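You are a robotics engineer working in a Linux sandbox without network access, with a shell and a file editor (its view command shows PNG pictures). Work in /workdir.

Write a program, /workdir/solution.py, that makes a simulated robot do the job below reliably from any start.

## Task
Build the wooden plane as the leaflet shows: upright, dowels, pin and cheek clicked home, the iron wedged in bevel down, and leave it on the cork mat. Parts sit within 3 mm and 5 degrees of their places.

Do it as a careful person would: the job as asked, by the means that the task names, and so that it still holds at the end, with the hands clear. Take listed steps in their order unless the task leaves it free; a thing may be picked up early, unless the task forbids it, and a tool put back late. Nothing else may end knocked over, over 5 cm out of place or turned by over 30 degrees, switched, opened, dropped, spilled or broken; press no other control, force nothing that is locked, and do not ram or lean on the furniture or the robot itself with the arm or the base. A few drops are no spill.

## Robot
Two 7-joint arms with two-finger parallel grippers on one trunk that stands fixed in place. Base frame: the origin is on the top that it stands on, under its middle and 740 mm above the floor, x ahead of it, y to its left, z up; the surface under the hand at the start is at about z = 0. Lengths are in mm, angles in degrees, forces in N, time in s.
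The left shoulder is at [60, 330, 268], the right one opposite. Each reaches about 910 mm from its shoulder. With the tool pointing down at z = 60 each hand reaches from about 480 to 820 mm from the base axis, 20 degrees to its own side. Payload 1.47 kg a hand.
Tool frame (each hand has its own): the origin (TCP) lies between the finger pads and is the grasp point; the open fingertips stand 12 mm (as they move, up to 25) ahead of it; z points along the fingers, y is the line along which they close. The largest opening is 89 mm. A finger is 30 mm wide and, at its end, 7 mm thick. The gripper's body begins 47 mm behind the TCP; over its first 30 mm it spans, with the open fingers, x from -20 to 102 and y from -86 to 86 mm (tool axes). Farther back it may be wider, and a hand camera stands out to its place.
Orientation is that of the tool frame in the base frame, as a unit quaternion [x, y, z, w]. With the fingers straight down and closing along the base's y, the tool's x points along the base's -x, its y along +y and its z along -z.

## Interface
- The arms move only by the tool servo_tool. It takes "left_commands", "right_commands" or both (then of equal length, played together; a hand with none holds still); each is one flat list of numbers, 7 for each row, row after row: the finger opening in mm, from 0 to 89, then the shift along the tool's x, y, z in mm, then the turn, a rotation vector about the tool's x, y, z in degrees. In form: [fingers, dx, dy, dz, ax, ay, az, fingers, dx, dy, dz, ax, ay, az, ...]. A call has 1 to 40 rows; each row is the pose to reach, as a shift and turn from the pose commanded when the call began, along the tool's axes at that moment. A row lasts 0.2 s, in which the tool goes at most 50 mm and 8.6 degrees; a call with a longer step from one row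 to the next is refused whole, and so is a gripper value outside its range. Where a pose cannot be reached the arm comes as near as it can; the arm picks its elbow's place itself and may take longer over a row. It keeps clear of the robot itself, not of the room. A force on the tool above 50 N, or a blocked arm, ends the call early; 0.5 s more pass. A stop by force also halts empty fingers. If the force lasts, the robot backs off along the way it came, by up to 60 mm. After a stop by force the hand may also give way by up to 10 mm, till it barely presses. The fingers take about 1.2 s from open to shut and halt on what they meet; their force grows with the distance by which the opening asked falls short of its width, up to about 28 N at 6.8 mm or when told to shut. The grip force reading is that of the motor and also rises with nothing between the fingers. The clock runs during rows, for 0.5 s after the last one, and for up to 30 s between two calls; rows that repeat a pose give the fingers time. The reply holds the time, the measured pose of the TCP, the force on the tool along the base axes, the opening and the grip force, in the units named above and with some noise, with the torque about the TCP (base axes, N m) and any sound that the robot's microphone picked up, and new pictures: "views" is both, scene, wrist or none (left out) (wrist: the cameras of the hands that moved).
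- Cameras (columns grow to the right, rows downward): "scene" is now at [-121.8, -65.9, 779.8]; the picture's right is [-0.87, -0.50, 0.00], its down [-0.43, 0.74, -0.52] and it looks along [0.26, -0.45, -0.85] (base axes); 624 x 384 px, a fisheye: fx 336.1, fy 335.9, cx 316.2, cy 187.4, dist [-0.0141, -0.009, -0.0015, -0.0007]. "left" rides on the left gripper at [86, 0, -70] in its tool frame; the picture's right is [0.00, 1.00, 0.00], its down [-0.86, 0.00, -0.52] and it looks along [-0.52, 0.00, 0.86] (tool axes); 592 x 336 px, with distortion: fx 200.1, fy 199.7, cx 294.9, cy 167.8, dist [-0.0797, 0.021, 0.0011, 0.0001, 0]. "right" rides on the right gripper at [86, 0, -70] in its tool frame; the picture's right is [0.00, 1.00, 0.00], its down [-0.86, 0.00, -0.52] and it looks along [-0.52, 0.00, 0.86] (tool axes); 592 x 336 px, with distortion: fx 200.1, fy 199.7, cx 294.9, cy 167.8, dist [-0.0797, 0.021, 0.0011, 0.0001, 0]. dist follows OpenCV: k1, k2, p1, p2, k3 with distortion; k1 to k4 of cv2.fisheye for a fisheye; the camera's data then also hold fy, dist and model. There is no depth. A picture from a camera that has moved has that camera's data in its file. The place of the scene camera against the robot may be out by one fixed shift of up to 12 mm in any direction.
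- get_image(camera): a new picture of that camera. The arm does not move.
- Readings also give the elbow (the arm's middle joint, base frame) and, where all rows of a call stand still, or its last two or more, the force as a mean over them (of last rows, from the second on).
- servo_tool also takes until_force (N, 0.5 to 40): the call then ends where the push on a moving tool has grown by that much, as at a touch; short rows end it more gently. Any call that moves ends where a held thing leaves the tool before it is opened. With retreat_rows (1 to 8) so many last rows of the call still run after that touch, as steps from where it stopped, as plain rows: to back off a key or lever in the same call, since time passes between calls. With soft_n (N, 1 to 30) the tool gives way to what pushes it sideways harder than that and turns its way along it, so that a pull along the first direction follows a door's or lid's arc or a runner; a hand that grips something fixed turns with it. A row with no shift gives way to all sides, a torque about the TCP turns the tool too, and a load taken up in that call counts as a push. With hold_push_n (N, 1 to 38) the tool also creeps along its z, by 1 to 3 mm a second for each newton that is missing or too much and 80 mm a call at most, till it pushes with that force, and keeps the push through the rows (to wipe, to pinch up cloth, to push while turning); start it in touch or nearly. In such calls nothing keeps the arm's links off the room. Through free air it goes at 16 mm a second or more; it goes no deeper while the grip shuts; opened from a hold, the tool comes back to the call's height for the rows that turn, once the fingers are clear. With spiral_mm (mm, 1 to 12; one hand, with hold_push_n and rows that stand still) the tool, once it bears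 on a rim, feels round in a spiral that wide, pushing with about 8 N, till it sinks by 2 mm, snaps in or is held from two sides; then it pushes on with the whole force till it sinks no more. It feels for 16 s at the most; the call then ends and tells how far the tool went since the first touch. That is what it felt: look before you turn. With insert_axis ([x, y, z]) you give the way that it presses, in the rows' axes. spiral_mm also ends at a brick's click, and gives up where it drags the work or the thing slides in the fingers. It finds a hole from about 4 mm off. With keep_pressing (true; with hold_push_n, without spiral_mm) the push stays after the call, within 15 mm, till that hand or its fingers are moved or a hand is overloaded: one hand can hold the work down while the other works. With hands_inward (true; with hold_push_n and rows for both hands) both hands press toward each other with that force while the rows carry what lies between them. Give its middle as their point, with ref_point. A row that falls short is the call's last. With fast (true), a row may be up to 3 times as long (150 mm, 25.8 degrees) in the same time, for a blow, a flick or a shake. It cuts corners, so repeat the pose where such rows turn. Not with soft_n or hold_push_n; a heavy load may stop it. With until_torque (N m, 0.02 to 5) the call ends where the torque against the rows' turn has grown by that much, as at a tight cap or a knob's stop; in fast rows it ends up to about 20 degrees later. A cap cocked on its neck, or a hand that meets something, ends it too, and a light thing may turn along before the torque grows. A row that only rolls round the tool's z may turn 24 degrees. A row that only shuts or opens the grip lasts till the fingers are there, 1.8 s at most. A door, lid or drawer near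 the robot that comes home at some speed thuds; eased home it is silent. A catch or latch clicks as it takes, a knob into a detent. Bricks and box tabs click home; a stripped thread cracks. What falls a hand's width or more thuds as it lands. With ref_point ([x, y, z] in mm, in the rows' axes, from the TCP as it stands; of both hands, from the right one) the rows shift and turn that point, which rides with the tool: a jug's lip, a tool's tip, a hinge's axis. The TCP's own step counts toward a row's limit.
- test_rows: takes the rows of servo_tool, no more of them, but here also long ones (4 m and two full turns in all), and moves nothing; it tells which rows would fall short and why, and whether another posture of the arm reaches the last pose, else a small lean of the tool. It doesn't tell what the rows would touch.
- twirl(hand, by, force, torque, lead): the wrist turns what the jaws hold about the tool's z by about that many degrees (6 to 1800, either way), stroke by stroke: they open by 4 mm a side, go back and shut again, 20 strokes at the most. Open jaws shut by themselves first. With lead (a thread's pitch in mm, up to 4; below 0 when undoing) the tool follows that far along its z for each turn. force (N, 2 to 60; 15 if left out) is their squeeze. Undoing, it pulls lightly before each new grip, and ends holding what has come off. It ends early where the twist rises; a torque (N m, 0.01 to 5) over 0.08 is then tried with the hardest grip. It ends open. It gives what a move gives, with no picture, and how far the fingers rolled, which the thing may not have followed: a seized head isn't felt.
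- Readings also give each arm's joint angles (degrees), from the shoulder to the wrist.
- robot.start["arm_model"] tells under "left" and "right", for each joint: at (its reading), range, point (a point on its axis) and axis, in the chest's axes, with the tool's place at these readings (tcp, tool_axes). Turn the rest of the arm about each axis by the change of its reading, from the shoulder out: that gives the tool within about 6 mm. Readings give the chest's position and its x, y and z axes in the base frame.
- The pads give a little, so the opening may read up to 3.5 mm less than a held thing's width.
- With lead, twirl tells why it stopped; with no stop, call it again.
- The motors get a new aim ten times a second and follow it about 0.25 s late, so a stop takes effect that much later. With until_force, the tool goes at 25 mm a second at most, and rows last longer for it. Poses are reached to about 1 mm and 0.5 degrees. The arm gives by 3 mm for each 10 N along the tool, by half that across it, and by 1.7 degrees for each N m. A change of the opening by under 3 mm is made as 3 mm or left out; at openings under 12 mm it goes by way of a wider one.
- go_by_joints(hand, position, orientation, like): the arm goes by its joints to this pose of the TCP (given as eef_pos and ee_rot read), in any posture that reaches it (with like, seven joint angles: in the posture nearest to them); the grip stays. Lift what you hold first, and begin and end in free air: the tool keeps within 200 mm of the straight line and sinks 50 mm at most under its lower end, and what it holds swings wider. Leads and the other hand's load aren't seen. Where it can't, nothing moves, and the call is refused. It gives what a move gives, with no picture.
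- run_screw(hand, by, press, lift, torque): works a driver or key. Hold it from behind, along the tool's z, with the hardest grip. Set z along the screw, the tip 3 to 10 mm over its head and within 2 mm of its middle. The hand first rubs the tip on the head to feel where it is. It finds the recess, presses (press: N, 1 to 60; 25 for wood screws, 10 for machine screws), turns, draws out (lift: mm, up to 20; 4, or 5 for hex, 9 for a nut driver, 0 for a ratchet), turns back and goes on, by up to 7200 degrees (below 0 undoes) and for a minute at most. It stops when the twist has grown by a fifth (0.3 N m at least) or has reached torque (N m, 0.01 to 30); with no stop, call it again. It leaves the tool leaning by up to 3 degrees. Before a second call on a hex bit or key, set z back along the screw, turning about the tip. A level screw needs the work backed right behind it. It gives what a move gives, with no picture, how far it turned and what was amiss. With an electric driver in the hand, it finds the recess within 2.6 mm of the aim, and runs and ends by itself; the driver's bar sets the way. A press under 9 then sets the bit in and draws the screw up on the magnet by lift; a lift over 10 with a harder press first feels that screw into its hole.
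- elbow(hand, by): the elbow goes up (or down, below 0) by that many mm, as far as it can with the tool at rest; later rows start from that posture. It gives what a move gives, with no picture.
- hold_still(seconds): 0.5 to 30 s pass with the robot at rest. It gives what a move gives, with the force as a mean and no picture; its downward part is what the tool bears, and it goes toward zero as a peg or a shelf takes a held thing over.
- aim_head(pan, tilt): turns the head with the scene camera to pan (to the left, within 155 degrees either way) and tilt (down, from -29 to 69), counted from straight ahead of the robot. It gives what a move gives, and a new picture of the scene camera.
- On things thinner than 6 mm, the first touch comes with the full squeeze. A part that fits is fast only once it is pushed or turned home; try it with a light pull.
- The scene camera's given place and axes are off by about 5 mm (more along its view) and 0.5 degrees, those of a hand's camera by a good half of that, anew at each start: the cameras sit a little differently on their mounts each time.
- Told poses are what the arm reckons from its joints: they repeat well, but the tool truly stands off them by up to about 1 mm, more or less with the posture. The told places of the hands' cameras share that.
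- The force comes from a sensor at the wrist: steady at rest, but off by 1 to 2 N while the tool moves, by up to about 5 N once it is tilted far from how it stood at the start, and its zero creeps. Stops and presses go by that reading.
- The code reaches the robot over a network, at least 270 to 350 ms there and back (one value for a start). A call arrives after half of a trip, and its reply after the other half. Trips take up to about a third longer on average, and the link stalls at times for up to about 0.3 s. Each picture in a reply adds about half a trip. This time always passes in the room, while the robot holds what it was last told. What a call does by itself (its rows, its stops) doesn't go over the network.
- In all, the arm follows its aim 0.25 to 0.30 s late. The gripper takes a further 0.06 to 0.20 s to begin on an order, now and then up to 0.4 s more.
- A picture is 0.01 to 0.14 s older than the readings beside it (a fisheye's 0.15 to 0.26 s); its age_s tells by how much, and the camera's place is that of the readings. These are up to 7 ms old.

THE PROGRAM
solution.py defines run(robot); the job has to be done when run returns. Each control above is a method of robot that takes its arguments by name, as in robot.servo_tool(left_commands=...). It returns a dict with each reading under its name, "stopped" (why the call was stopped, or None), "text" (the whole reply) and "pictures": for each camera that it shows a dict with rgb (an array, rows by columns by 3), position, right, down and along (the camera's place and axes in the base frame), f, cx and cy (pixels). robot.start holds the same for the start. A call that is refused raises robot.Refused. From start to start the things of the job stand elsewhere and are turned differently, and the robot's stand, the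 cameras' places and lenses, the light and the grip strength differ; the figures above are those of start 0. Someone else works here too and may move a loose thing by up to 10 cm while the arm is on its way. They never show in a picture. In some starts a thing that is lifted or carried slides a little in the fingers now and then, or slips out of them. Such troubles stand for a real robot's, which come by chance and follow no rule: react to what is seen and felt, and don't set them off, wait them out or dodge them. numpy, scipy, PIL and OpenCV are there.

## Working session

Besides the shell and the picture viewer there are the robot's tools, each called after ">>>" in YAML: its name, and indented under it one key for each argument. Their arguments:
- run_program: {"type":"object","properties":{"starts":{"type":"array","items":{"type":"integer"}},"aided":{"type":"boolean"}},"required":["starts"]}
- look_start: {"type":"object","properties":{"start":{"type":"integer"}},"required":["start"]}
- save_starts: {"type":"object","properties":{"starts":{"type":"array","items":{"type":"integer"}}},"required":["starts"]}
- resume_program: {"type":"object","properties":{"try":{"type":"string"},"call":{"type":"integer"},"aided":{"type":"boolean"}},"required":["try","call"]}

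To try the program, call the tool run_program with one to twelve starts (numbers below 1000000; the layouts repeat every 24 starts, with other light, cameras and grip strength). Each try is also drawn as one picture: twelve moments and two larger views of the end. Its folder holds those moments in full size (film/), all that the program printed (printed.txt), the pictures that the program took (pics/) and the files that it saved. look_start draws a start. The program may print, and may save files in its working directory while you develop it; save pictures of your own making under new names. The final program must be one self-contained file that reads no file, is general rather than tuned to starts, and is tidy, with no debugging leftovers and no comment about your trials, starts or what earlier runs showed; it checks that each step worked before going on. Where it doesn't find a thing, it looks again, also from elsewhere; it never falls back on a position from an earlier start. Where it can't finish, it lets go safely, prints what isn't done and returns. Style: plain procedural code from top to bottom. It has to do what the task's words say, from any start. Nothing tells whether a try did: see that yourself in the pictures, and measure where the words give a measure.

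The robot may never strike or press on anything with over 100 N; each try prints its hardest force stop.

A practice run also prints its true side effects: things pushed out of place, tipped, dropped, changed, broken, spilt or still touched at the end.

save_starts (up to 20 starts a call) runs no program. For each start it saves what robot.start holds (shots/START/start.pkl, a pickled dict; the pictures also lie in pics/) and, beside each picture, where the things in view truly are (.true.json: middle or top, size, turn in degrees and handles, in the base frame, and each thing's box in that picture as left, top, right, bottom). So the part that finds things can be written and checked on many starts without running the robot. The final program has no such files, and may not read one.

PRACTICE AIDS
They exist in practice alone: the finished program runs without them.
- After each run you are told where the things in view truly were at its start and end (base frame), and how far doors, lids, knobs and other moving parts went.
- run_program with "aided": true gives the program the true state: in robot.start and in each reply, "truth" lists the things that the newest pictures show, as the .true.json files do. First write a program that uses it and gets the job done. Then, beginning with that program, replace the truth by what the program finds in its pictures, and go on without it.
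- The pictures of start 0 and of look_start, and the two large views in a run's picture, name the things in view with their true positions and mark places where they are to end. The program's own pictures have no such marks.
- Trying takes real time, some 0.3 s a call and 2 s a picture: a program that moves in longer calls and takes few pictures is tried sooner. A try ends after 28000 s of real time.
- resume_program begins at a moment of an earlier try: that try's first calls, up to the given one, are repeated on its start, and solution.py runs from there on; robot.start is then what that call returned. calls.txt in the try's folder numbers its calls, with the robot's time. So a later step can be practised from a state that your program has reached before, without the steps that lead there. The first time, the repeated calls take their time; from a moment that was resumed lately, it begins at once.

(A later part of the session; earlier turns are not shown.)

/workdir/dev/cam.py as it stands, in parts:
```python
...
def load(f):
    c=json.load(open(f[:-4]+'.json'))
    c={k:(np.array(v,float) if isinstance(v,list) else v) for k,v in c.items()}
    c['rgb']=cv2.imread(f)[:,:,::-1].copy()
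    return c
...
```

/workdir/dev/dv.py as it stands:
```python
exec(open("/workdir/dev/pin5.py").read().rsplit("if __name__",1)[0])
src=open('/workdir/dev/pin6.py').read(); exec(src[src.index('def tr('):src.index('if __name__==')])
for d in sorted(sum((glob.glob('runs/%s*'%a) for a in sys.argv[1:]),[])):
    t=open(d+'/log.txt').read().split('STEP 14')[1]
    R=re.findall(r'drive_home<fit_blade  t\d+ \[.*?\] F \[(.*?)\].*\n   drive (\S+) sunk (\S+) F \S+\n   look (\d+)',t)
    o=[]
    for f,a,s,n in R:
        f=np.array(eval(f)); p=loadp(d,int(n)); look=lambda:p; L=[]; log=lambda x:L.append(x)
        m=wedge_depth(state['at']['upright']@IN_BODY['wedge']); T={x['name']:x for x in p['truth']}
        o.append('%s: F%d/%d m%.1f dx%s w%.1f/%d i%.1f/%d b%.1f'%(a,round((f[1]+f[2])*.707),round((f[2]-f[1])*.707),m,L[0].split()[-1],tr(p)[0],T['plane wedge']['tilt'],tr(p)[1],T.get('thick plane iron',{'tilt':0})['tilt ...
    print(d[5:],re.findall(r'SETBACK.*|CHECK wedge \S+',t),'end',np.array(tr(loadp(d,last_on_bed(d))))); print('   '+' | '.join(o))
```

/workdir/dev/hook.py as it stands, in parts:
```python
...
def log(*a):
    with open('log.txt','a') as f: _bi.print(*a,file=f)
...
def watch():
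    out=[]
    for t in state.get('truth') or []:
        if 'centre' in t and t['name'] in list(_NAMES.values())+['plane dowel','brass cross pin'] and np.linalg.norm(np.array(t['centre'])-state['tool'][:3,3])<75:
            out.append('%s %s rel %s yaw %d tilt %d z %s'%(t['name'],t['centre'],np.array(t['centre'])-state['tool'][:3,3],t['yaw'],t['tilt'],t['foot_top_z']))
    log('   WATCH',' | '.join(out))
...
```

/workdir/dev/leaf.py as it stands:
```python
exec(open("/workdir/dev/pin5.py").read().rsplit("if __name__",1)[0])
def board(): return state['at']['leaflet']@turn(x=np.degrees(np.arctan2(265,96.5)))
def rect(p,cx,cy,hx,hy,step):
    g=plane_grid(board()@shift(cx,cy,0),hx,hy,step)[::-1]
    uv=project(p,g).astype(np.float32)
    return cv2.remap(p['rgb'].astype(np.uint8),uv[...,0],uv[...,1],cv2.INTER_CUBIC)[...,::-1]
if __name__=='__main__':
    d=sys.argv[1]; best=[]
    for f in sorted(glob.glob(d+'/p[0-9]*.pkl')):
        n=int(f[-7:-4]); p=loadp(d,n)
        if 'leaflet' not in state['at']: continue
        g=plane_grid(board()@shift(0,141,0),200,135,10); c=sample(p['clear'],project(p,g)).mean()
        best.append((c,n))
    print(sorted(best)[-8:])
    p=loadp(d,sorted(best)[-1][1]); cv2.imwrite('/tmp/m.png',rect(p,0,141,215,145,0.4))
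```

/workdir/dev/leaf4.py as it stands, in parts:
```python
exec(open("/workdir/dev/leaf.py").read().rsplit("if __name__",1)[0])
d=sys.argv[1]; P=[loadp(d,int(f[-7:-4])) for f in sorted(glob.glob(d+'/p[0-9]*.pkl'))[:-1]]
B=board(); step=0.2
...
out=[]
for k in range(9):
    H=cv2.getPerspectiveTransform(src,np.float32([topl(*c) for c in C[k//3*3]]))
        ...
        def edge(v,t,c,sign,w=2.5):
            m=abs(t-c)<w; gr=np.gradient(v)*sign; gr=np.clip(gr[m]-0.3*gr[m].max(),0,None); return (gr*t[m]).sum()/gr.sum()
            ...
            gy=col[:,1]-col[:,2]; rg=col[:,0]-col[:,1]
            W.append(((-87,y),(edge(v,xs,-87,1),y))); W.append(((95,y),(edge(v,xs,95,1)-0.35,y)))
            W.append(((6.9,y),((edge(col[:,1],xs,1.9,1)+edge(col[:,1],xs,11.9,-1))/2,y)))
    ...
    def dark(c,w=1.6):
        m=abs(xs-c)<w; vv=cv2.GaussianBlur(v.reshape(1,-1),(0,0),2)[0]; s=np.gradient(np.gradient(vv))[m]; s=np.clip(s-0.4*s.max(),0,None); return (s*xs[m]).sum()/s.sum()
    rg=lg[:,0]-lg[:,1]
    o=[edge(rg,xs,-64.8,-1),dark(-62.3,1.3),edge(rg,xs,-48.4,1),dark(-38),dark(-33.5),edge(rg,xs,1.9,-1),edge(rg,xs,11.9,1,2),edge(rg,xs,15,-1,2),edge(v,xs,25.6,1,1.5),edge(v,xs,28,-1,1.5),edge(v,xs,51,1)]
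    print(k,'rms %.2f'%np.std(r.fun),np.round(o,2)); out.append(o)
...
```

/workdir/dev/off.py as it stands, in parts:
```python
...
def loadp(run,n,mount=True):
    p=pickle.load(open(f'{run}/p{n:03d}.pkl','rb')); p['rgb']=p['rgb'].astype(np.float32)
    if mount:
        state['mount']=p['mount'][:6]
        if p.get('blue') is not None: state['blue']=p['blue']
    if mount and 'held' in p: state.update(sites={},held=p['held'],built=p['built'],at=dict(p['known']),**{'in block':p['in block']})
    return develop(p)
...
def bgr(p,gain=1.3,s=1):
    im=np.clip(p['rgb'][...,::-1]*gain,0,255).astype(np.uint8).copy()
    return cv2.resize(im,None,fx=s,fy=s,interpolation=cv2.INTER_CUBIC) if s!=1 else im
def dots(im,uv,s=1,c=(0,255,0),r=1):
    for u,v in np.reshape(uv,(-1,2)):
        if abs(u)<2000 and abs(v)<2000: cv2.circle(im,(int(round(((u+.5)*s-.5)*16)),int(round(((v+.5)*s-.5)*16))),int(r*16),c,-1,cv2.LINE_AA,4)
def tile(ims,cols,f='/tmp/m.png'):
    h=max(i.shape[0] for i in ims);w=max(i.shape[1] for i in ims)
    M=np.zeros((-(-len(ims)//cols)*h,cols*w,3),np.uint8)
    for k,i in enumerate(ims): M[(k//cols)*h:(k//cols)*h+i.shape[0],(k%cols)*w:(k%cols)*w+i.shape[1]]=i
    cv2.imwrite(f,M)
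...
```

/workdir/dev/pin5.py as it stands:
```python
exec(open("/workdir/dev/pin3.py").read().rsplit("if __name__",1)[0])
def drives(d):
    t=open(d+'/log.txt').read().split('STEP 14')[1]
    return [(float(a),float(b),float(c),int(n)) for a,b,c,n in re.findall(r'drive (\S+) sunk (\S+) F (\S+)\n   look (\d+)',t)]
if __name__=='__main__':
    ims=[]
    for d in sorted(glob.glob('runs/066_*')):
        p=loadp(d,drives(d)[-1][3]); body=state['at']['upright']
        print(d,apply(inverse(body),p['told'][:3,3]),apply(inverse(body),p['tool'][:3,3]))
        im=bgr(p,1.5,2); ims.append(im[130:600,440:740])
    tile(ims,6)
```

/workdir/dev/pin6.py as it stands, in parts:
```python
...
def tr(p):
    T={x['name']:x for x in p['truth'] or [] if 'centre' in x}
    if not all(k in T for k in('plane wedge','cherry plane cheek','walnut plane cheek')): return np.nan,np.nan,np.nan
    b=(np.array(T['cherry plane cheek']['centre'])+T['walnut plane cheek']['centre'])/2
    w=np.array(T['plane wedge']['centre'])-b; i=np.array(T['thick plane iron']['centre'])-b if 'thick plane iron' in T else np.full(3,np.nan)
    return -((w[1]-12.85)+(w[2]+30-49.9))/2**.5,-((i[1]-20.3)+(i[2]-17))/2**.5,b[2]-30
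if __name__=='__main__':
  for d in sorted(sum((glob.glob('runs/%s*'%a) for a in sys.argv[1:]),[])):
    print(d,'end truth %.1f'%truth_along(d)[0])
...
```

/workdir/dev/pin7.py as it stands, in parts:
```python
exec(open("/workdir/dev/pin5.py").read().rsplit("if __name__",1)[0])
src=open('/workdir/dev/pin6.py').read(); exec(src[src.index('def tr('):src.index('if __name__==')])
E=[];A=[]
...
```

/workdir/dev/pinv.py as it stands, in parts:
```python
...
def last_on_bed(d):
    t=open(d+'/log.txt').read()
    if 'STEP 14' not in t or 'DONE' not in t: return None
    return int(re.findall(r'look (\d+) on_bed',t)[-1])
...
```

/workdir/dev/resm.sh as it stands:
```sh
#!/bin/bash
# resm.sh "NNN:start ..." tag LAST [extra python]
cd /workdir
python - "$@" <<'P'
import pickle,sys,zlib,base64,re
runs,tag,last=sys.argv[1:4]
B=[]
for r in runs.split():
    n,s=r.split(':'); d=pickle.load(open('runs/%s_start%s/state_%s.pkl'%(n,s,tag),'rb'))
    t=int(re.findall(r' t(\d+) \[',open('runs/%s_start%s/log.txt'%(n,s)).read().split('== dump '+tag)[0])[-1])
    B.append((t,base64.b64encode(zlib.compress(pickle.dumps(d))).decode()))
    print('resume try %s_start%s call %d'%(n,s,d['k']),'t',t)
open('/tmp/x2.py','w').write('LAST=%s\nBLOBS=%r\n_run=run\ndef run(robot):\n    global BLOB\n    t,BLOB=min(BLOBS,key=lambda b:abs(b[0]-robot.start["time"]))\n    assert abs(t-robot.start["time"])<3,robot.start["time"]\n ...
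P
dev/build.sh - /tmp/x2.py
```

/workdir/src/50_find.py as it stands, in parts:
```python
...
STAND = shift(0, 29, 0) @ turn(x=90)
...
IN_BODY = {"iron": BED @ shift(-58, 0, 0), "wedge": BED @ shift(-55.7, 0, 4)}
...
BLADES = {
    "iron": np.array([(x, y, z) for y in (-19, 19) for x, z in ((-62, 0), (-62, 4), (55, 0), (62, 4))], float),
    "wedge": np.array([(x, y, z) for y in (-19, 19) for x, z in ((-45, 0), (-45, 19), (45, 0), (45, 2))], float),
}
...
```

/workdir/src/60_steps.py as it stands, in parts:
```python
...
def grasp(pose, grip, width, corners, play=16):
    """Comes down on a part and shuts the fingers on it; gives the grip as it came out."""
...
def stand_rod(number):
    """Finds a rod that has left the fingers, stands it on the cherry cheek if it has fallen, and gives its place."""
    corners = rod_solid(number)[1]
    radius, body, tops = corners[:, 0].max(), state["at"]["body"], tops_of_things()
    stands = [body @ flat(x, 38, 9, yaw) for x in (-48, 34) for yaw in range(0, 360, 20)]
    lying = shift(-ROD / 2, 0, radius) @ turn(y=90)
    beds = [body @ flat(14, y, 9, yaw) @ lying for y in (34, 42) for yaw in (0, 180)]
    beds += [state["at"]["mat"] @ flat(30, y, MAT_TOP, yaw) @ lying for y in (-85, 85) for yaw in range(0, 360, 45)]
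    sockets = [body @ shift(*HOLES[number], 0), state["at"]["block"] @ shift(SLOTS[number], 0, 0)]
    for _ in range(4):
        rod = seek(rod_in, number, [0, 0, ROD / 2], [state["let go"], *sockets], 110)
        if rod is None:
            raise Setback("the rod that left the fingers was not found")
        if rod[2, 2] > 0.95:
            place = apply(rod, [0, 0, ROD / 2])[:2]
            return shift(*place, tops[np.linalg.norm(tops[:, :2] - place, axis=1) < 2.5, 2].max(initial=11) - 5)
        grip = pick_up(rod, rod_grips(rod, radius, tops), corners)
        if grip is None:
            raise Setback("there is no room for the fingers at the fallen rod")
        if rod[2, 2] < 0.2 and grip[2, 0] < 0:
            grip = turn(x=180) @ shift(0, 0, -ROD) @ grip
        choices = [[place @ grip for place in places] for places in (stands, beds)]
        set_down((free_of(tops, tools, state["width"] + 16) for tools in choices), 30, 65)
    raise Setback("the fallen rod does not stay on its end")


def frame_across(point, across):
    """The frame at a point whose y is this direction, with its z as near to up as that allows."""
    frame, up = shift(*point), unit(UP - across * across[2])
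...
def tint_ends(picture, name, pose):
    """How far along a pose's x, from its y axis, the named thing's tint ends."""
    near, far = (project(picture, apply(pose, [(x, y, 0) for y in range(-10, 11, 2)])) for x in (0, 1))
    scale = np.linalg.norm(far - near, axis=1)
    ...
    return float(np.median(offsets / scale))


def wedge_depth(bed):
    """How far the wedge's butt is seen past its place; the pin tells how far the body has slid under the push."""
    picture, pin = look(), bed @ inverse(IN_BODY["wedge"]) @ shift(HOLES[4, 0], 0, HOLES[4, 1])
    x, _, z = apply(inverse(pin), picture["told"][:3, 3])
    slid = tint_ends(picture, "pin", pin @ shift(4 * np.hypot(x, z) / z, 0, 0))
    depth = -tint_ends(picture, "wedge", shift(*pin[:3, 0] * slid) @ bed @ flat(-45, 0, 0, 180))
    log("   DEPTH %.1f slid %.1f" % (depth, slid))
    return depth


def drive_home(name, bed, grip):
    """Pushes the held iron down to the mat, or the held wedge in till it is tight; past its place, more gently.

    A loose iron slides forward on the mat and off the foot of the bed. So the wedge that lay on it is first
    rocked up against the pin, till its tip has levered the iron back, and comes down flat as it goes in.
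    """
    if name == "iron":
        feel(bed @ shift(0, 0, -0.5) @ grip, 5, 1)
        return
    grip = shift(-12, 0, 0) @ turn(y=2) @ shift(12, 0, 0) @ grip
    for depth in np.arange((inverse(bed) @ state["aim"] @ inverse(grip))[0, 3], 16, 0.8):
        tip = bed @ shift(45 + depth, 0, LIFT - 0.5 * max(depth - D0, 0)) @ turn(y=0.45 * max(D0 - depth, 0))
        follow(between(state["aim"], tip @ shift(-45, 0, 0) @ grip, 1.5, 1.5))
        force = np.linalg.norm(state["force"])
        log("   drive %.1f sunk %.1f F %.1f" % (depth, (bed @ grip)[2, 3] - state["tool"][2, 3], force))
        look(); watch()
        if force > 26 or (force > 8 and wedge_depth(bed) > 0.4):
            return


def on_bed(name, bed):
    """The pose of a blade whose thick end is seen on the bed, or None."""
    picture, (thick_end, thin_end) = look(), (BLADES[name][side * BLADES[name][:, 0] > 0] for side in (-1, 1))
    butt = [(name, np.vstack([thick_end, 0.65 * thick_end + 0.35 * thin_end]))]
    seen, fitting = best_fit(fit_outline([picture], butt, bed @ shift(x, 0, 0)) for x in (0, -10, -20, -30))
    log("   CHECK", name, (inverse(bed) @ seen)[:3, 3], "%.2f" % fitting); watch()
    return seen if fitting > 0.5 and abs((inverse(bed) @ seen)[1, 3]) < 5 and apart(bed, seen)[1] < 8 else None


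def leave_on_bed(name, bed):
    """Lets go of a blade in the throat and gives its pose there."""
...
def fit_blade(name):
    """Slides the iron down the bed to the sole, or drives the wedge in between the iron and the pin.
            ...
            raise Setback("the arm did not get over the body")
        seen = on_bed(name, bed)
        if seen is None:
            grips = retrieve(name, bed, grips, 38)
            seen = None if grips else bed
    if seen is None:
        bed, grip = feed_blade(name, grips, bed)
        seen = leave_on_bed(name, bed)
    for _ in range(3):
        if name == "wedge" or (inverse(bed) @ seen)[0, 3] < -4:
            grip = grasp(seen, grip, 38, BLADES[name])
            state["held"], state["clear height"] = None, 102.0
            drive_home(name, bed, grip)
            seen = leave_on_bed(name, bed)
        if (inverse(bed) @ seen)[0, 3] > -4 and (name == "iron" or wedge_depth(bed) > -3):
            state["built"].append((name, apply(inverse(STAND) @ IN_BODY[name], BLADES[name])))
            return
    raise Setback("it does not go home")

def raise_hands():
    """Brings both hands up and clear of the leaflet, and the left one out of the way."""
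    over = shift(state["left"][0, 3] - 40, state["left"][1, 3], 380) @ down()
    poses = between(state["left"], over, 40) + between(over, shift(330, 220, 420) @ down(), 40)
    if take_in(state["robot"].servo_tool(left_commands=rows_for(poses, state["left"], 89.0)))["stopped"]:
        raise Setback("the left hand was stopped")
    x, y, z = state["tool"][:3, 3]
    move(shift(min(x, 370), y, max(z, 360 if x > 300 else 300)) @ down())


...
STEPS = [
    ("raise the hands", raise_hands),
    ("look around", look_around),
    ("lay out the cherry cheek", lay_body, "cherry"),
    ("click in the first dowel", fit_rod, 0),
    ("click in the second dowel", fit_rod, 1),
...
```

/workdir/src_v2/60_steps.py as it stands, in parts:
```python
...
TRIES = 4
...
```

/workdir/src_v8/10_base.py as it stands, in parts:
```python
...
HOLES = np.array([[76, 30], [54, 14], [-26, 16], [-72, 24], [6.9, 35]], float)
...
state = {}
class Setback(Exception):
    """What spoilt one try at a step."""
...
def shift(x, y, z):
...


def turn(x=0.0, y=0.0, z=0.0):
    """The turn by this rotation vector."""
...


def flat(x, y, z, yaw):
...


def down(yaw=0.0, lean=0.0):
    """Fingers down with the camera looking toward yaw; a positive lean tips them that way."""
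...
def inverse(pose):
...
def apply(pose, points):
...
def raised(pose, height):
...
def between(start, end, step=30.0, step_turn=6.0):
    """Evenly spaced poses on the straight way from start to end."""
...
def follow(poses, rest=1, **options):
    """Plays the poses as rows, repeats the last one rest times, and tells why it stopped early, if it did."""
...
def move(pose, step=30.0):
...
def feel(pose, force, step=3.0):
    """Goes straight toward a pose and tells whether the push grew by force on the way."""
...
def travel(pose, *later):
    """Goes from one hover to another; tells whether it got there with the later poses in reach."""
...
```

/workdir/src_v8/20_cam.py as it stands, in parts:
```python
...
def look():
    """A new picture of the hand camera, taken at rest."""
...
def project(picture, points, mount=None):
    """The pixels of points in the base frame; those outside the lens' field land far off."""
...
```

```bash
cd /workdir; python - <<'E'
import json,glob,pickle
for t in json.load(open('shots/0/pics/000_scene.true.json')) if isinstance(json.load(open('shots/0/pics/000_scene.true.json')),list) else json.load(open('shots/0/pics/000_scene.true.json'))['things']:
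    print({k:v for k,v in t.items() if k not in('box',)})
p=pickle.load(open(sorted(glob.glob('runs/071_start234/p0*.pkl'))[-1],'rb'))
for t in p['truth']:
    if any(k in t['name'] for k in('plane','block','pin')): print(t)
E
```

```text
{'name': 'cork mat', 'top': [165.0, -330.0, 4.0], 'size': [246.0, 256.0], 'yaw': -90.0}
{'name': 'cherry plane cheek', 'centre': [193.0, -329.0, 9.0], 'size': [190.0, 52.0, 9.0], 'yaw': -100.0, 'tilt': 0, 'foot_top_z': [4.0, 13.0]}
{'name': 'heel block', 'centre': [172.0, -112.0, 20.0], 'size': [115.0, 52.0, 40.0], 'yaw': -115.0, 'tilt': 0, 'foot_top_z': [0.0, 40.0]}
{'name': 'toe block', 'centre': [80.0, -119.0, 20.0], 'size': [67.0, 52.0, 40.0], 'yaw': -89.0, 'tilt': 0, 'foot_top_z': [0.0, 40.0]}
{'name': 'thick plane iron', 'centre': [243.0, -558.0, 18.0], 'size': [124.0, 38.0, 4.0], 'yaw': -104.0, 'tilt': 0, 'foot_top_z': [16.0, 20.0]}
{'name': 'plane wedge', 'centre': [175.0, -542.0, 21.0], 'size': [90.0, 38.0, 19.0], 'yaw': -104.0, 'tilt': 5, 'foot_top_z': [8.0, 35.0]}
{'name': 'plane dowel', 'centre': [280.0, -42.0, 36.0], 'size': [8.0, 8.0, 55.0], 'yaw': -89.0, 'tilt': 0, 'foot_top_z': [8.0, 63.0]}
{'name': 'plane dowel', 'centre': [280.0, -76.0, 36.0], 'size': [8.0, 8.0, 55.0], 'yaw': -89.0, 'tilt': 0, 'foot_top_z': [8.0, 63.0]}
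{'name': 'plane dowel', 'centre': [281.0, -144.0, 36.0], 'size': [8.0, 8.0, 55.0], 'yaw': -89.0, 'tilt': 0, 'foot_top_z': [8.0, 63.0]}
{'name': 'plane dowel', 'centre': [281.0, -178.0, 36.0], 'size': [8.0, 8.0, 55.0], 'yaw': -89.0, 'tilt': 0, 'foot_top_z': [8.0, 63.0]}
{'name': 'brass cross pin', 'centre': [280.0, -110.0, 36.0], 'size': [10.0, 10.0, 55.0], 'yaw': -89.0, 'tilt': 0, 'foot_top_z': [8.0, 63.0]}
{'name': 'walnut plane cheek', 'centre': [22.0, -527.0, 5.0], 'size': [190.0, 52.0, 9.0], 'yaw': -72.0, 'tilt': 0, 'foot_top_z': [0.0, 9.0]}
{'name': 'dowel block', 'centre': [280.0, -110.0, 12.0], 'size': [164.0, 44.0, 24.0], 'yaw': -89.0, 'tilt': 0, 'foot_top_z': [0.0, 24.0]}
{'name': 'ribbed rest', 'centre': [209.0, -550.0, 8.0], 'size': [90.0, 140.0, 16.0], 'yaw': -104.0, 'tilt': 0, 'foot_top_z': [0.0, 16.0]}
{'name': 'raised panel', 'centre': [225.0, 108.0, 9.0], 'size': [58.0, 140.0, 18.0], 'yaw': -90.0, 'tilt': 0, 'foot_top_z': [0.0, 18.0]}
{'name': 'wooden plane leaflet', 'centre': [440.0, -332.0, 133.0], 'size': [420.0, 193.0, 265.0], 'yaw': -97.0, 'tilt': 0, 'foot_top_z': [0.0, 265.0]}
{'name': 'cherry plane cheek', 'centre': [279.0, -334.0, 30.0], 'size': [190.0, 52.0, 9.0], 'yaw': -90.0, 'tilt': 90, 'foot_top_z': [4.0, 56.0]}
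{'name': 'heel block', 'centre': [254.0, -296.0, 30.0], 'size': [115.0, 52.0, 40.0], 'yaw': -90.0, 'tilt': 90, 'foot_top_z': [4.0, 56.0]}
{'name': 'toe block', 'centre': [255.0, -395.0, 30.0], 'size': [67.0, 52.0, 40.0], 'yaw': -90.0, 'tilt': 90, 'foot_top_z': [4.0, 56.0]}
{'name': 'thick plane iron', 'centre': [254.0, -314.0, 47.0], 'size': [124.0, 38.0, 4.0], 'yaw': -90.0, 'tilt': 45, 'foot_top_z': [2.0, 92.0]}
{'name': 'plane wedge', 'centre': [255.0, -323.0, 48.0], 'size': [90.0, 38.0, 19.0], 'yaw': -90.0, 'tilt': 51, 'foot_top_z': [7.0, 89.0]}
{'name': 'brass cross pin', 'centre': [253.0, -341.0, 39.0], 'size': [10.0, 10.0, 55.0], 'yaw': -89.0, 'tilt': 90, 'foot_top_z': [34.0, 45.0]}
{'name': 'walnut plane cheek', 'centre': [230.0, -334.0, 31.0], 'size': [190.0, 52.0, 9.0], 'yaw': -90.0, 'tilt': 90, 'foot_top_z': [4.0, 57.0]}
{'name': 'wooden plane leaflet', 'centre': [476.0, -197.0, 133.0], 'size': [420.0, 193.0, 265.0], 'yaw': -87.0, 'tilt': 0, 'foot_top_z': [0.0, 265.0]}
{'name': 'dowel block', 'centre': [244.0, -108.0, 12.0], 'size': [164.0, 44.0, 24.0], 'yaw': -83.0, 'tilt': 0, 'foot_top_z': [0.0, 24.0]}
```

View /tmp/m.png

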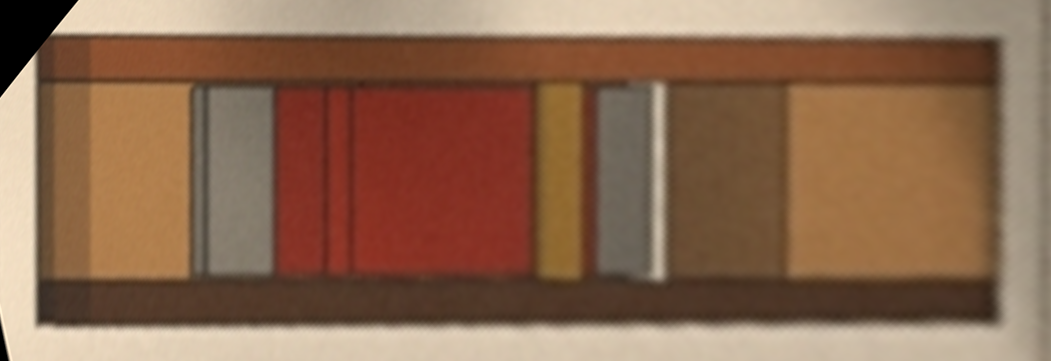

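```bash
cd /workdir; python - <<'E'
s=open('dev/leaf4.py').read()
s=s.replace("W.append(((-87,y),(edge(v,xs,-87,1),y)))","W.append(((-95,y),(edge(v,xs,-95-2.2*(it==0),-1,2)+OFF,y)))").replace("edge(v,xs,95,1)-0.35","edge(v,xs,95,1)-OFF")
s=s.replace("for k in range(9):","OFF=float(sys.argv[2])\nfor k in range(3,15 if 0 else 9):")
s=s.replace("-64.8,-1),dark(-62.3,1.3),edge(rg,xs,-48.4,1),dark(-38),dark(-33.5)","-64.8,-1),dark(-62.0,1.3),edge(rg,xs,-48.4,1),dark(-38.3),dark(-33.6)").replace("edge(v,xs,51,1)]","edge(v,xs,52,1),edge(v,xs,-85,1)]")
open('dev/leaf5.py','w').write(s)
E
python dev/leaf5.py runs/072_start234 0.35; python dev/leaf5.py runs/072_start234 0 | tail -1
```

```text
3 rms 0.06 [-64.84 -62.46 -48.94 -39.05 -34.13   1.87  11.45  14.08  25.45  27.67  52.45 -84.77]
4 rms 0.03 [-64.81 -62.45 -48.94 -39.04 -34.13   1.83  11.44  14.07  25.4   27.66  52.47 -84.73]
5 rms 0.06 [-64.83 -62.46 -48.93 -39.06 -34.12   1.81  11.44  14.12  25.43  27.69  52.51 -84.78]
6 rms 0.06 [-64.74 -62.44 -48.91 -39.04 -34.09   1.83  11.45  14.1   25.48  27.62  52.45 -84.74]
7 rms 0.05 [-64.71 -62.44 -48.89 -39.06 -34.11   1.84  11.45  14.11  25.47  27.63  52.41 -84.77]
8 rms 0.07 [-64.7  -62.42 -48.9  -39.03 -34.08   1.89  11.46  14.09  25.48  27.63  52.42 -84.72]
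[-64.77 -62.44 -48.92 -39.04 -34.12   1.83  11.45  14.1   25.46  27.65  52.45 -84.75]
[-64.52 -62.2  -48.72 -38.88 -33.97   1.85  11.43  14.07  25.38  27.57  52.28 -84.43]
```

```bash
cd /workdir; python dev/dv.py 070 071; cat dev/pinv.py | head -30; cat > dev/wsh.py <<'E'
exec(open("/workdir/dev/pin5.py").read().rsplit("if __name__",1)[0])
def wedge_pts(): return [(-41,-9.5),(-45,-6.4),(-45,6.4),(-41,9.5),(45,1.1),(45,-1.1)]
ims=[]
for d in sys.argv[1:]:
    p=loadp(d,last_on_bed(d)); body=state['at']['upright']; T={x['name']:x for x in p['truth']}
    w=T['plane wedge']; print(d,apply(inverse(body),p['told'][:3,3]).round(),w['centre'],w['tilt'],w['yaw'],T['cherry plane cheek']['centre'],T['walnut plane cheek']['centre'])
    W=flat(*w['centre'],w['yaw'])@turn(y=w['tilt'])
    im=bgr(p,1.7,5); P=project(p,apply(W,[(u,y,v) for y in(-19,19) for u,v in wedge_pts()])); dots(im,P,5,(0,255,0),2)
    c=(P.mean(0)*5).astype(int); im=np.pad(im,((400,400),(400,400),(0,0))); ims.append(im[c[1]+400-300:c[1]+400+300,c[0]+400-200:c[0]+400+200])
tile(ims,3)
E
python dev/wsh.py runs/071_start234 runs/070_start227 runs/066_start231 runs/066_start142 runs/066_start205 runs/066_start218
```

```text
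070_start227 ['CHECK wedge [-6.71', 'CHECK wedge ['] end [ 2.3  -0.14  0.  ]
   -6.3: F1/3 m-4.4 dx2.4 w-6.5/54 i1.6/44 b0.5 | -5.5: F3/2 m-4.2 dx2.9 w-6.2/54 i1.3/44 b0.0 | -4.7: F4/3 m-4.0 dx3.1 w-5.8/54 i0.9/45 b0.0 | -3.9: F2/2 m-3.1 dx3.0 w-5.1/53 i0.2/45 b0.0 | -3.1: F2/2 m-2.7 dx3.0 w-4.4/53 i0.2/45 b0.0 | -2.3: F2/2 m-2.7 dx3.0 w-3.0/52 i0.2/45 b0.0 | -1.5: F3/3 m-2.2 dx3.2 w-3.0/52 i0.2/45 b0.0 | -0.7: F3/3 m-1.9 dx3.0 w-2.3/52 i0.2/45 b0.0 | 0.1: F2/3 m-1.6 dx3.0 w-1.6/51 i0.2/45 b0.0 | 0.9: F1/1 m-0.8 dx2.9 w-0.2/51 i0.2/45 b0.0 | 1.7: F2/2 m-0.1 dx3.0 w1.2/51 i0.2/45 b0.0 | 2.5: F3/3 m-0.0 dx3.3 w0.9/51 i-0.1/45 b0.0 | 3.3: F6/5 m0.8 dx3.1 w0.9/51 i-0.1/45 b0.0 | 4.1: F7/5 m1.4 dx3.0 w2.3/51 i-0.1/45 b0.0
071_start234 ['CHECK wedge [-7.69', 'CHECK wedge [5.77'] end [3.01 0.57 0.5 ]
   -7.6: F0/2 m-0.6 dx2.2 w-6.5/55 i0.2/45 b0.0 | -6.8: F2/2 m-1.0 dx2.3 w-5.8/54 i0.2/45 b0.0 | -6.0: F2/2 m-1.1 dx2.6 w-5.8/54 i0.2/45 b0.0 | -5.2: F3/3 m-0.6 dx2.3 w-5.1/54 i0.2/45 b0.0 | -4.4: F3/2 m-1.0 dx2.6 w-5.1/53 i0.2/45 b0.0 | -3.6: F3/2 m-0.6 dx2.9 w-3.7/53 i0.2/45 b0.0 | -2.8: F3/2 m-0.1 dx2.6 w-3.0/53 i0.2/45 b0.0 | -2.0: F4/2 m0.1 dx2.8 w-2.3/52 i0.2/45 b0.0 | -1.2: F4/1 m0.4 dx2.7 w-1.6/52 i0.2/45 b0.0 | -0.4: F3/2 m0.7 dx2.9 w-0.9/52 i0.2/45 b0.0 | 0.4: F4/1 m1.1 dx2.6 w-0.2/51 i0.2/45 b0.0 | 1.2: F3/2 m1.2 dx2.6 w0.5/51 i0.2/45 b0.0 | 2.0: F3/2 m1.2 dx2.8 w1.2/51 i0.2/45 b0.0 | 2.8: F5/4 m1.7 dx2.8 w1.2/51 i0.2/45 b0.0 | 3.6: F6/5 m2.5 dx2.6 w2.3/51 i-0.1/45 b0.0 | 4.4: F9/7 m2.8 dx2.7 w2.3/51 i-0.1/45 b0.0
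exec(open('/workdir/dev/off.py').read())
import re
def last_on_bed(d):
    t=open(d+'/log.txt').read()
    if 'STEP 14' not in t or 'DONE' not in t: return None
    return int(re.findall(r'look (\d+) on_bed',t)[-1])
if __name__=='__main__':
    ims=[]
    for d in ['runs/065_start229','runs/065_start234','runs/065_start227','runs/065_start232','runs/064_start216','runs/064_start222']:
        p=loadp(d,last_on_bed(d)); im=bgr(p,1.3,2); ims.append(im[:480,380:800])
    tile(ims,3)
runs/071_start234 [-25.   1. 258.] [255.0, -323.0, 48.0] 51 -90.0 [279.0, -334.0, 30.0] [230.0, -334.0, 31.0]
runs/070_start227 [ -2.  -1. 252.] [251.0, -322.0, 48.0] 51 -89.0 [276.0, -333.0, 30.0] [227.0, -334.0, 30.0]
runs/066_start231 [ -7.  -0. 252.] [252.0, -321.0, 50.0] 50 -89.0 [277.0, -334.0, 30.0] [228.0, -334.0, 30.0]
runs/066_start142 [ -7.  -1. 251.] [254.0, -320.0, 50.0] 50 -91.0 [278.0, -332.0, 31.0] [229.0, -332.0, 31.0]
runs/066_start205 [ -7.   2. 252.] [254.0, -321.0, 49.0] 51 -90.0 [278.0, -333.0, 30.0] [229.0, -334.0, 30.0]
runs/066_start218 [ -4.   2. 252.] [253.0, -323.0, 50.0] 51 -90.0 [277.0, -336.0, 30.0] [228.0, -336.0, 30.0]
```

View /tmp/m.png

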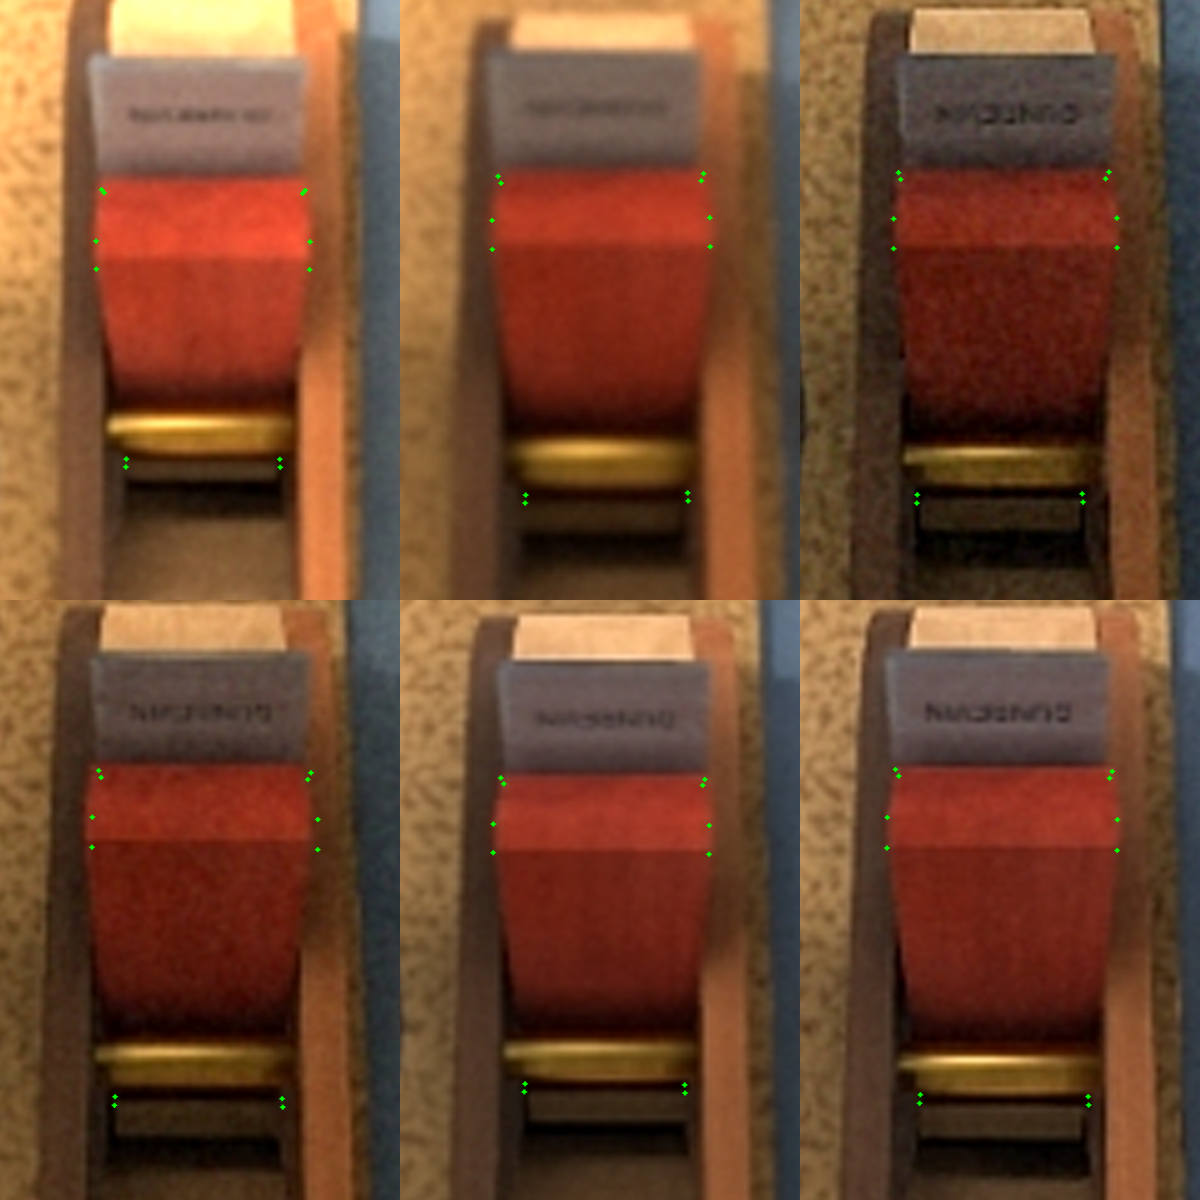

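```bash
cd /workdir; cp -r src src_v9_exp; python - <<'E'
s=open('src/60_steps.py').read()
a=s.index('def wedge_depth(bed):'); b=s.index('def on_bed(name, bed):')
s=s[:a]+'''def wedge_depth(bed, seen):
    """The bed where the pin shows it to be, and how far past its place the wedge's butt is seen there."""
    picture, pin = look(), bed @ inverse(IN_BODY["wedge"]) @ shift(HOLES[4, 0], 0, HOLES[4, 1])
    x, _, z = apply(inverse(pin), picture["told"][:3, 3])
    slid = tint_ends(picture, "pin", pin @ shift(4 * np.hypot(x, z) / z, 0, 0))
    bed = shift(*pin[:3, 0] * slid) @ bed
    depth = (inverse(bed) @ seen)[0, 3]
    depth -= tint_ends(picture, "wedge", bed @ flat(depth - 45, 0, 0, 180))
    log("   DEPTH %.1f slid %.1f" % (depth, slid)); watch()
    return bed, depth


def drive_wedge(bed, depth, grip):
    """Grips the wedge where it rests in the throat, and takes it to its place under the pin.

    A loose iron slides forward on the mat and off the foot of the bed. So the wedge that lies on it is
    rocked up against the pin, till its tip has levered the iron back, and comes down flat as it goes in.
    """
    def tilted(along, pivot, rate):
        return bed @ shift(along + pivot, 0, 0) @ turn(y=rate * np.clip(D0 - along, 0, 8)) @ shift(-pivot, 0, 0)

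    grip = grasp(tilted(depth, -12, -0.3), grip, 38, BLADES["wedge"])
    state["held"], state["clear height"] = None, 102.0
    rocked = [raised(tilted(along, 45, 0.45), LIFT) @ grip for along in np.linspace(depth, AIM, 8)]
    for pose in between(state["aim"], rocked[0], 1.5, 1.5) + rocked[1:] + [bed @ shift(AIM, 0, 0) @ grip]:
        follow([pose])
        log("   drive %.1f sunk 0 F 0" % (inverse(bed) @ pose @ inverse(grip))[0, 3])
        look(); watch()


'''+s[b:]
s=s.replace('''    if name == "iron":
        drive_home(name, bed, grip)
    return bed, grip
''','''    if name == "iron":
        feel(bed @ shift(0, 0, -0.5) @ grip, 5, 1)
    return bed, grip
''')
a=s.index('    for _ in range(3):\n        if name == "wedge" or'); b=s.index('def raise_hands')
s=s[:a]+'''    for _ in range(4):
        if name == "wedge":
            bed, depth = wedge_depth(bed, seen)
            if abs(depth - AIM) < 0.9:
                break
            drive_wedge(bed, depth, grip)
        else:
            if (inverse(bed) @ seen)[0, 3] > -4:
                break
            grip = grasp(seen, grip, 38, BLADES[name])
            state["held"], state["clear height"] = None, 102.0
            feel(bed @ shift(0, 0, -0.5) @ grip, 5, 1)
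        seen = leave_on_bed(name, bed)
    else:
        raise Setback("it does not go home")
    state["built"].append((name, apply(inverse(STAND) @ IN_BODY[name], BLADES[name])))


'''+s[b:]
open('src/60_steps.py','w').write(s)
E
cat > dev/dv.py <<'E'
exec(open("/workdir/dev/pin5.py").read().rsplit("if __name__",1)[0])
src=open('/workdir/dev/pin6.py').read(); exec(src[src.index('def tr('):src.index('if __name__==')])
def st(p):
    T={x['name']:x for x in p['truth']}; t=tr(p)
    return 'w%.1f/%d i%.1f/%d b%.1f'%(t[0],T['plane wedge']['tilt'],t[1],T.get('thick plane iron',{'tilt':0})['tilt'],t[2])
for d in sorted(sum((glob.glob('runs/%s*'%a) for a in sys.argv[1:]),[])):
    t=open(d+'/log.txt').read().split('STEP 14')[-1]; o=[]
    for m in re.finditer(r'F \[([^\]]*)\].*\n   drive (\S+) sunk.*\n   look (\d+)|look (\d+) wedge_depth.*\n   DEPTH (\S+) slid (\S+)|(SETBACK.*)',t):
        f,a,n,n2,dep,slid,sb=m.groups()
        if sb: o.append(sb)
        elif f: f=np.array(eval(f)); o.append('%s: F%d/%d %s'%(a,round((f[1]+f[2])*.707),round((f[2]-f[1])*.707),st(loadp(d,int(n))))) 
        else: o.append('[SEEN %s slid %s: %s]'%(dep,slid,st(loadp(d,int(n2)))))
    print(d[5:],' | '.join(o),'| END',st(loadp(d,int(sorted(glob.glob(d+'/p[0-9]*.pkl'))[-1][-7:-4]))))
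E
cat > /tmp/extra.txt <<'E'
LIFT,D0,AIM=-1.0,0.5,-1.5;TRIES=1
def sweep():
    fit_blade("wedge")
    body=state["at"]["upright"]
    travel(body@shift(-30,0,125)@down(0,-20))
    for x in range(-60,71,13):
        move(body@shift(x,0,125)@down(0,-20)); look()
STEPS[15]=("sweep",sweep)
E
dev/resm.sh "067:234 067:227" 13 14 "$(cat /tmp/extra.txt)"
```

```text
resume try 067_start234 call 361 t 725
resume try 067_start227 call 346 t 686
```

>>> resume_program:
  try: "067_start234"
  call: 361
  aided: true

```text
start 234: the program ran to its end; ended at 862 s after 90 calls; force stops 0; side effects: none; picture: runs/073_start234/film.png
truly, at the start (base frame, mm): cork mat top [165.0, -330.0, 4.0], turned -90.0 degrees; cherry plane cheek middle [217.0, -320.0, 9.0], turned -86.0 degrees; heel block middle [145.0, -77.0, 20.0], turned -97.0 degrees; toe block middle [4.0, -153.0, 20.0], turned -106.0 degrees; thick plane iron middle [266.0, -576.0, 18.0], turned -67.0 degrees; plane wedge middle [202.0, -604.0, 21.0], turned -67.0 degrees; plane dowel middle [238.0, -40.0, 36.0], turned -83.0 degrees; plane dowel middle [242.0, -74.0, 36.0], turned -83.0 degrees; plane dowel middle [250.0, -141.0, 36.0], turned -83.0 degrees; plane dowel middle [255.0, -175.0, 36.0], turned -83.0 degrees; brass cross pin middle [246.0, -107.0, 36.0], turned -83.0 degrees; walnut plane cheek middle [64.0, -616.0, 5.0], turned -72.0 degrees; wooden plane leaflet middle [476.0, -197.0, 133.0], turned -87.0 degrees; dowel block middle [246.0, -107.0, 12.0], turned -83.0 degrees; ribbed rest middle [234.0, -590.0, 8.0], turned -67.0 degrees; raised panel middle [225.0, 108.0, 9.0], turned -90.0 degrees
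truly, at the end (base frame, mm): cork mat top [165.0, -330.0, 4.0], turned -90.0 degrees; cherry plane cheek middle [279.0, -332.0, 30.0], turned -90.0 degrees; heel block middle [254.0, -294.0, 30.0], turned -90.0 degrees; toe block middle [255.0, -393.0, 30.0], turned -90.0 degrees; thick plane iron middle [255.0, -312.0, 46.0], turned -90.0 degrees; plane wedge middle [255.0, -317.0, 52.0], turned -89.0 degrees; brass cross pin middle [253.0, -339.0, 39.0], turned -90.0 degrees; walnut plane cheek middle [230.0, -332.0, 30.0], turned -90.0 degrees; wooden plane leaflet middle [476.0, -197.0, 133.0], turned -87.0 degrees; dowel block middle [244.0, -108.0, 12.0], turned -83.0 degrees; ribbed rest middle [234.0, -590.0, 8.0], turned -67.0 degrees; panelled door leaflet middle [479.0, 420.0, 133.0], turned -90.0 degrees; raised panel middle [225.0, 200.0, 9.0], turned -90.0 degrees; raised panel middle [225.0, 108.0, 9.0], turned -90.0 degrees
```

>>> resume_program:
  try: "067_start227"
  call: 346
  aided: true

```text
start 227: the program ran to its end; ended at 829 s after 92 calls; force stops 0; side effects: none; picture: runs/074_start227/film.png
truly, at the start (base frame, mm): cork mat top [165.0, -330.0, 4.0], turned -90.0 degrees; cherry plane cheek middle [186.0, -331.0, 9.0], turned -88.0 degrees; heel block middle [166.0, -93.0, 20.0], turned -108.0 degrees; toe block middle [74.0, -80.0, 20.0], turned -77.0 degrees; thick plane iron middle [261.0, -550.0, 18.0], turned -87.0 degrees; plane wedge middle [191.0, -554.0, 21.0], turned -87.0 degrees; plane dowel middle [305.0, -45.0, 36.0], turned -94.0 degrees; plane dowel middle [303.0, -79.0, 36.0], turned -94.0 degrees; plane dowel middle [298.0, -147.0, 36.0], turned -94.0 degrees; plane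 dowel middle [296.0, -181.0, 36.0], turned -94.0 degrees; brass cross pin middle [301.0, -113.0, 36.0], turned -94.0 degrees; walnut plane cheek middle [57.0, -589.0, 5.0], turned -71.0 degrees; ribbed rest middle [226.0, -552.0, 8.0], turned -87.0 degrees; dowel block middle [301.0, -113.0, 12.0], turned -94.0 degrees; wooden plane leaflet middle [475.0, -302.0, 133.0], turned -98.0 degrees; raised panel middle [225.0, 108.0, 9.0], turned -90.0 degrees
truly, at the end (base frame, mm): cork mat top [165.0, -330.0, 4.0], turned -90.0 degrees; cherry plane cheek middle [276.0, -331.0, 30.0], turned -90.0 degrees; heel block middle [251.0, -293.0, 30.0], turned -90.0 degrees; toe block middle [252.0, -393.0, 30.0], turned -90.0 degrees; thick plane iron middle [250.0, -311.0, 47.0], turned -89.0 degrees; plane wedge middle [251.0, -318.0, 51.0], turned -90.0 degrees; brass cross pin middle [250.0, -338.0, 39.0], turned -90.0 degrees; walnut plane cheek middle [227.0, -332.0, 30.0], turned -90.0 degrees; wooden plane leaflet middle [475.0, -302.0, 133.0], turned -98.0 degrees; dowel block middle [299.0, -113.0, 12.0], turned -93.0 degrees; ribbed rest middle [226.0, -552.0, 8.0], turned -87.0 degrees; panelled door leaflet middle [479.0, 420.0, 133.0], turned -90.0 degrees; raised panel middle [225.0, 200.0, 9.0], turned -90.0 degrees; raised panel middle [225.0, 108.0, 9.0], turned -90.0 degrees
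```

```bash
cd /workdir; python dev/dv.py 073 074; grep -E 'FAILED|Error' -A8 runs/07[34]*/log.txt | head -30
```

```text
073_start234 [SEEN -5.4 slid -1.5: w-5.8/49 i3.0/43 b0.0] | -5.2: F0/1 w-5.5/50 i2.0/44 b0.0 | -5.0: F4/3 w-5.5/51 i2.0/44 b0.0 | -4.8: F1/2 w-5.8/52 i1.6/44 b0.0 | -4.6: F3/4 w-5.1/52 i1.6/44 b0.0 | -4.1: F3/3 w-5.1/52 i1.6/44 b0.0 | -3.5: F3/3 w-4.4/52 i0.9/44 b0.0 | -3.0: F3/3 w-4.4/52 i0.9/44 b0.0 | -2.4: F3/3 w-3.7/51 i0.9/45 b0.0 | -1.9: F3/3 w-3.0/51 i0.9/45 b0.0 | -1.3: F2/2 w-2.3/51 i0.9/45 b0.0 | -0.8: F2/2 w-1.6/51 i0.9/45 b0.0 | -1.5: F0/1 w-3.0/50 i0.9/45 b0.0 | [SEEN -1.8 slid 1.3: w-3.0/50 i0.9/44 b0.0] | END w-3.0/50 i0.9/44 b0.0
074_start227 [SEEN -7.7 slid -0.6: w-6.9/49 i3.4/43 b0.0] | -7.2: F1/2 w-6.5/49 i3.0/43 b0.0 | -7.1: F2/3 w-5.8/51 i2.3/43 b0.0 | -7.0: F3/3 w-6.2/52 i2.0/44 b0.0 | -7.0: F1/2 w-6.5/53 i1.6/44 b0.0 | -6.9: F2/4 w-5.5/54 i2.0/44 b0.5 | -6.0: F3/3 w-6.2/54 i0.6/45 b0.0 | -5.2: F2/2 w-5.5/53 i0.6/45 b0.0 | -4.3: F3/3 w-4.1/53 i0.6/45 b0.0 | -3.4: F2/3 w-3.4/52 i-0.1/45 b0.0 | -2.5: F3/3 w-3.4/52 i-0.1/45 b0.0 | -1.7: F3/3 w-1.9/52 i-0.1/45 b0.0 | -0.8: F2/2 w-0.5/51 i-0.1/45 b0.0 | -1.5: F-1/2 w-1.2/50 i-0.1/45 b0.0 | [SEEN -1.4 slid 1.8: w-1.2/50 i-0.1/45 b0.0] | END w-1.2/50 i-0.1/45 b0.0
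```

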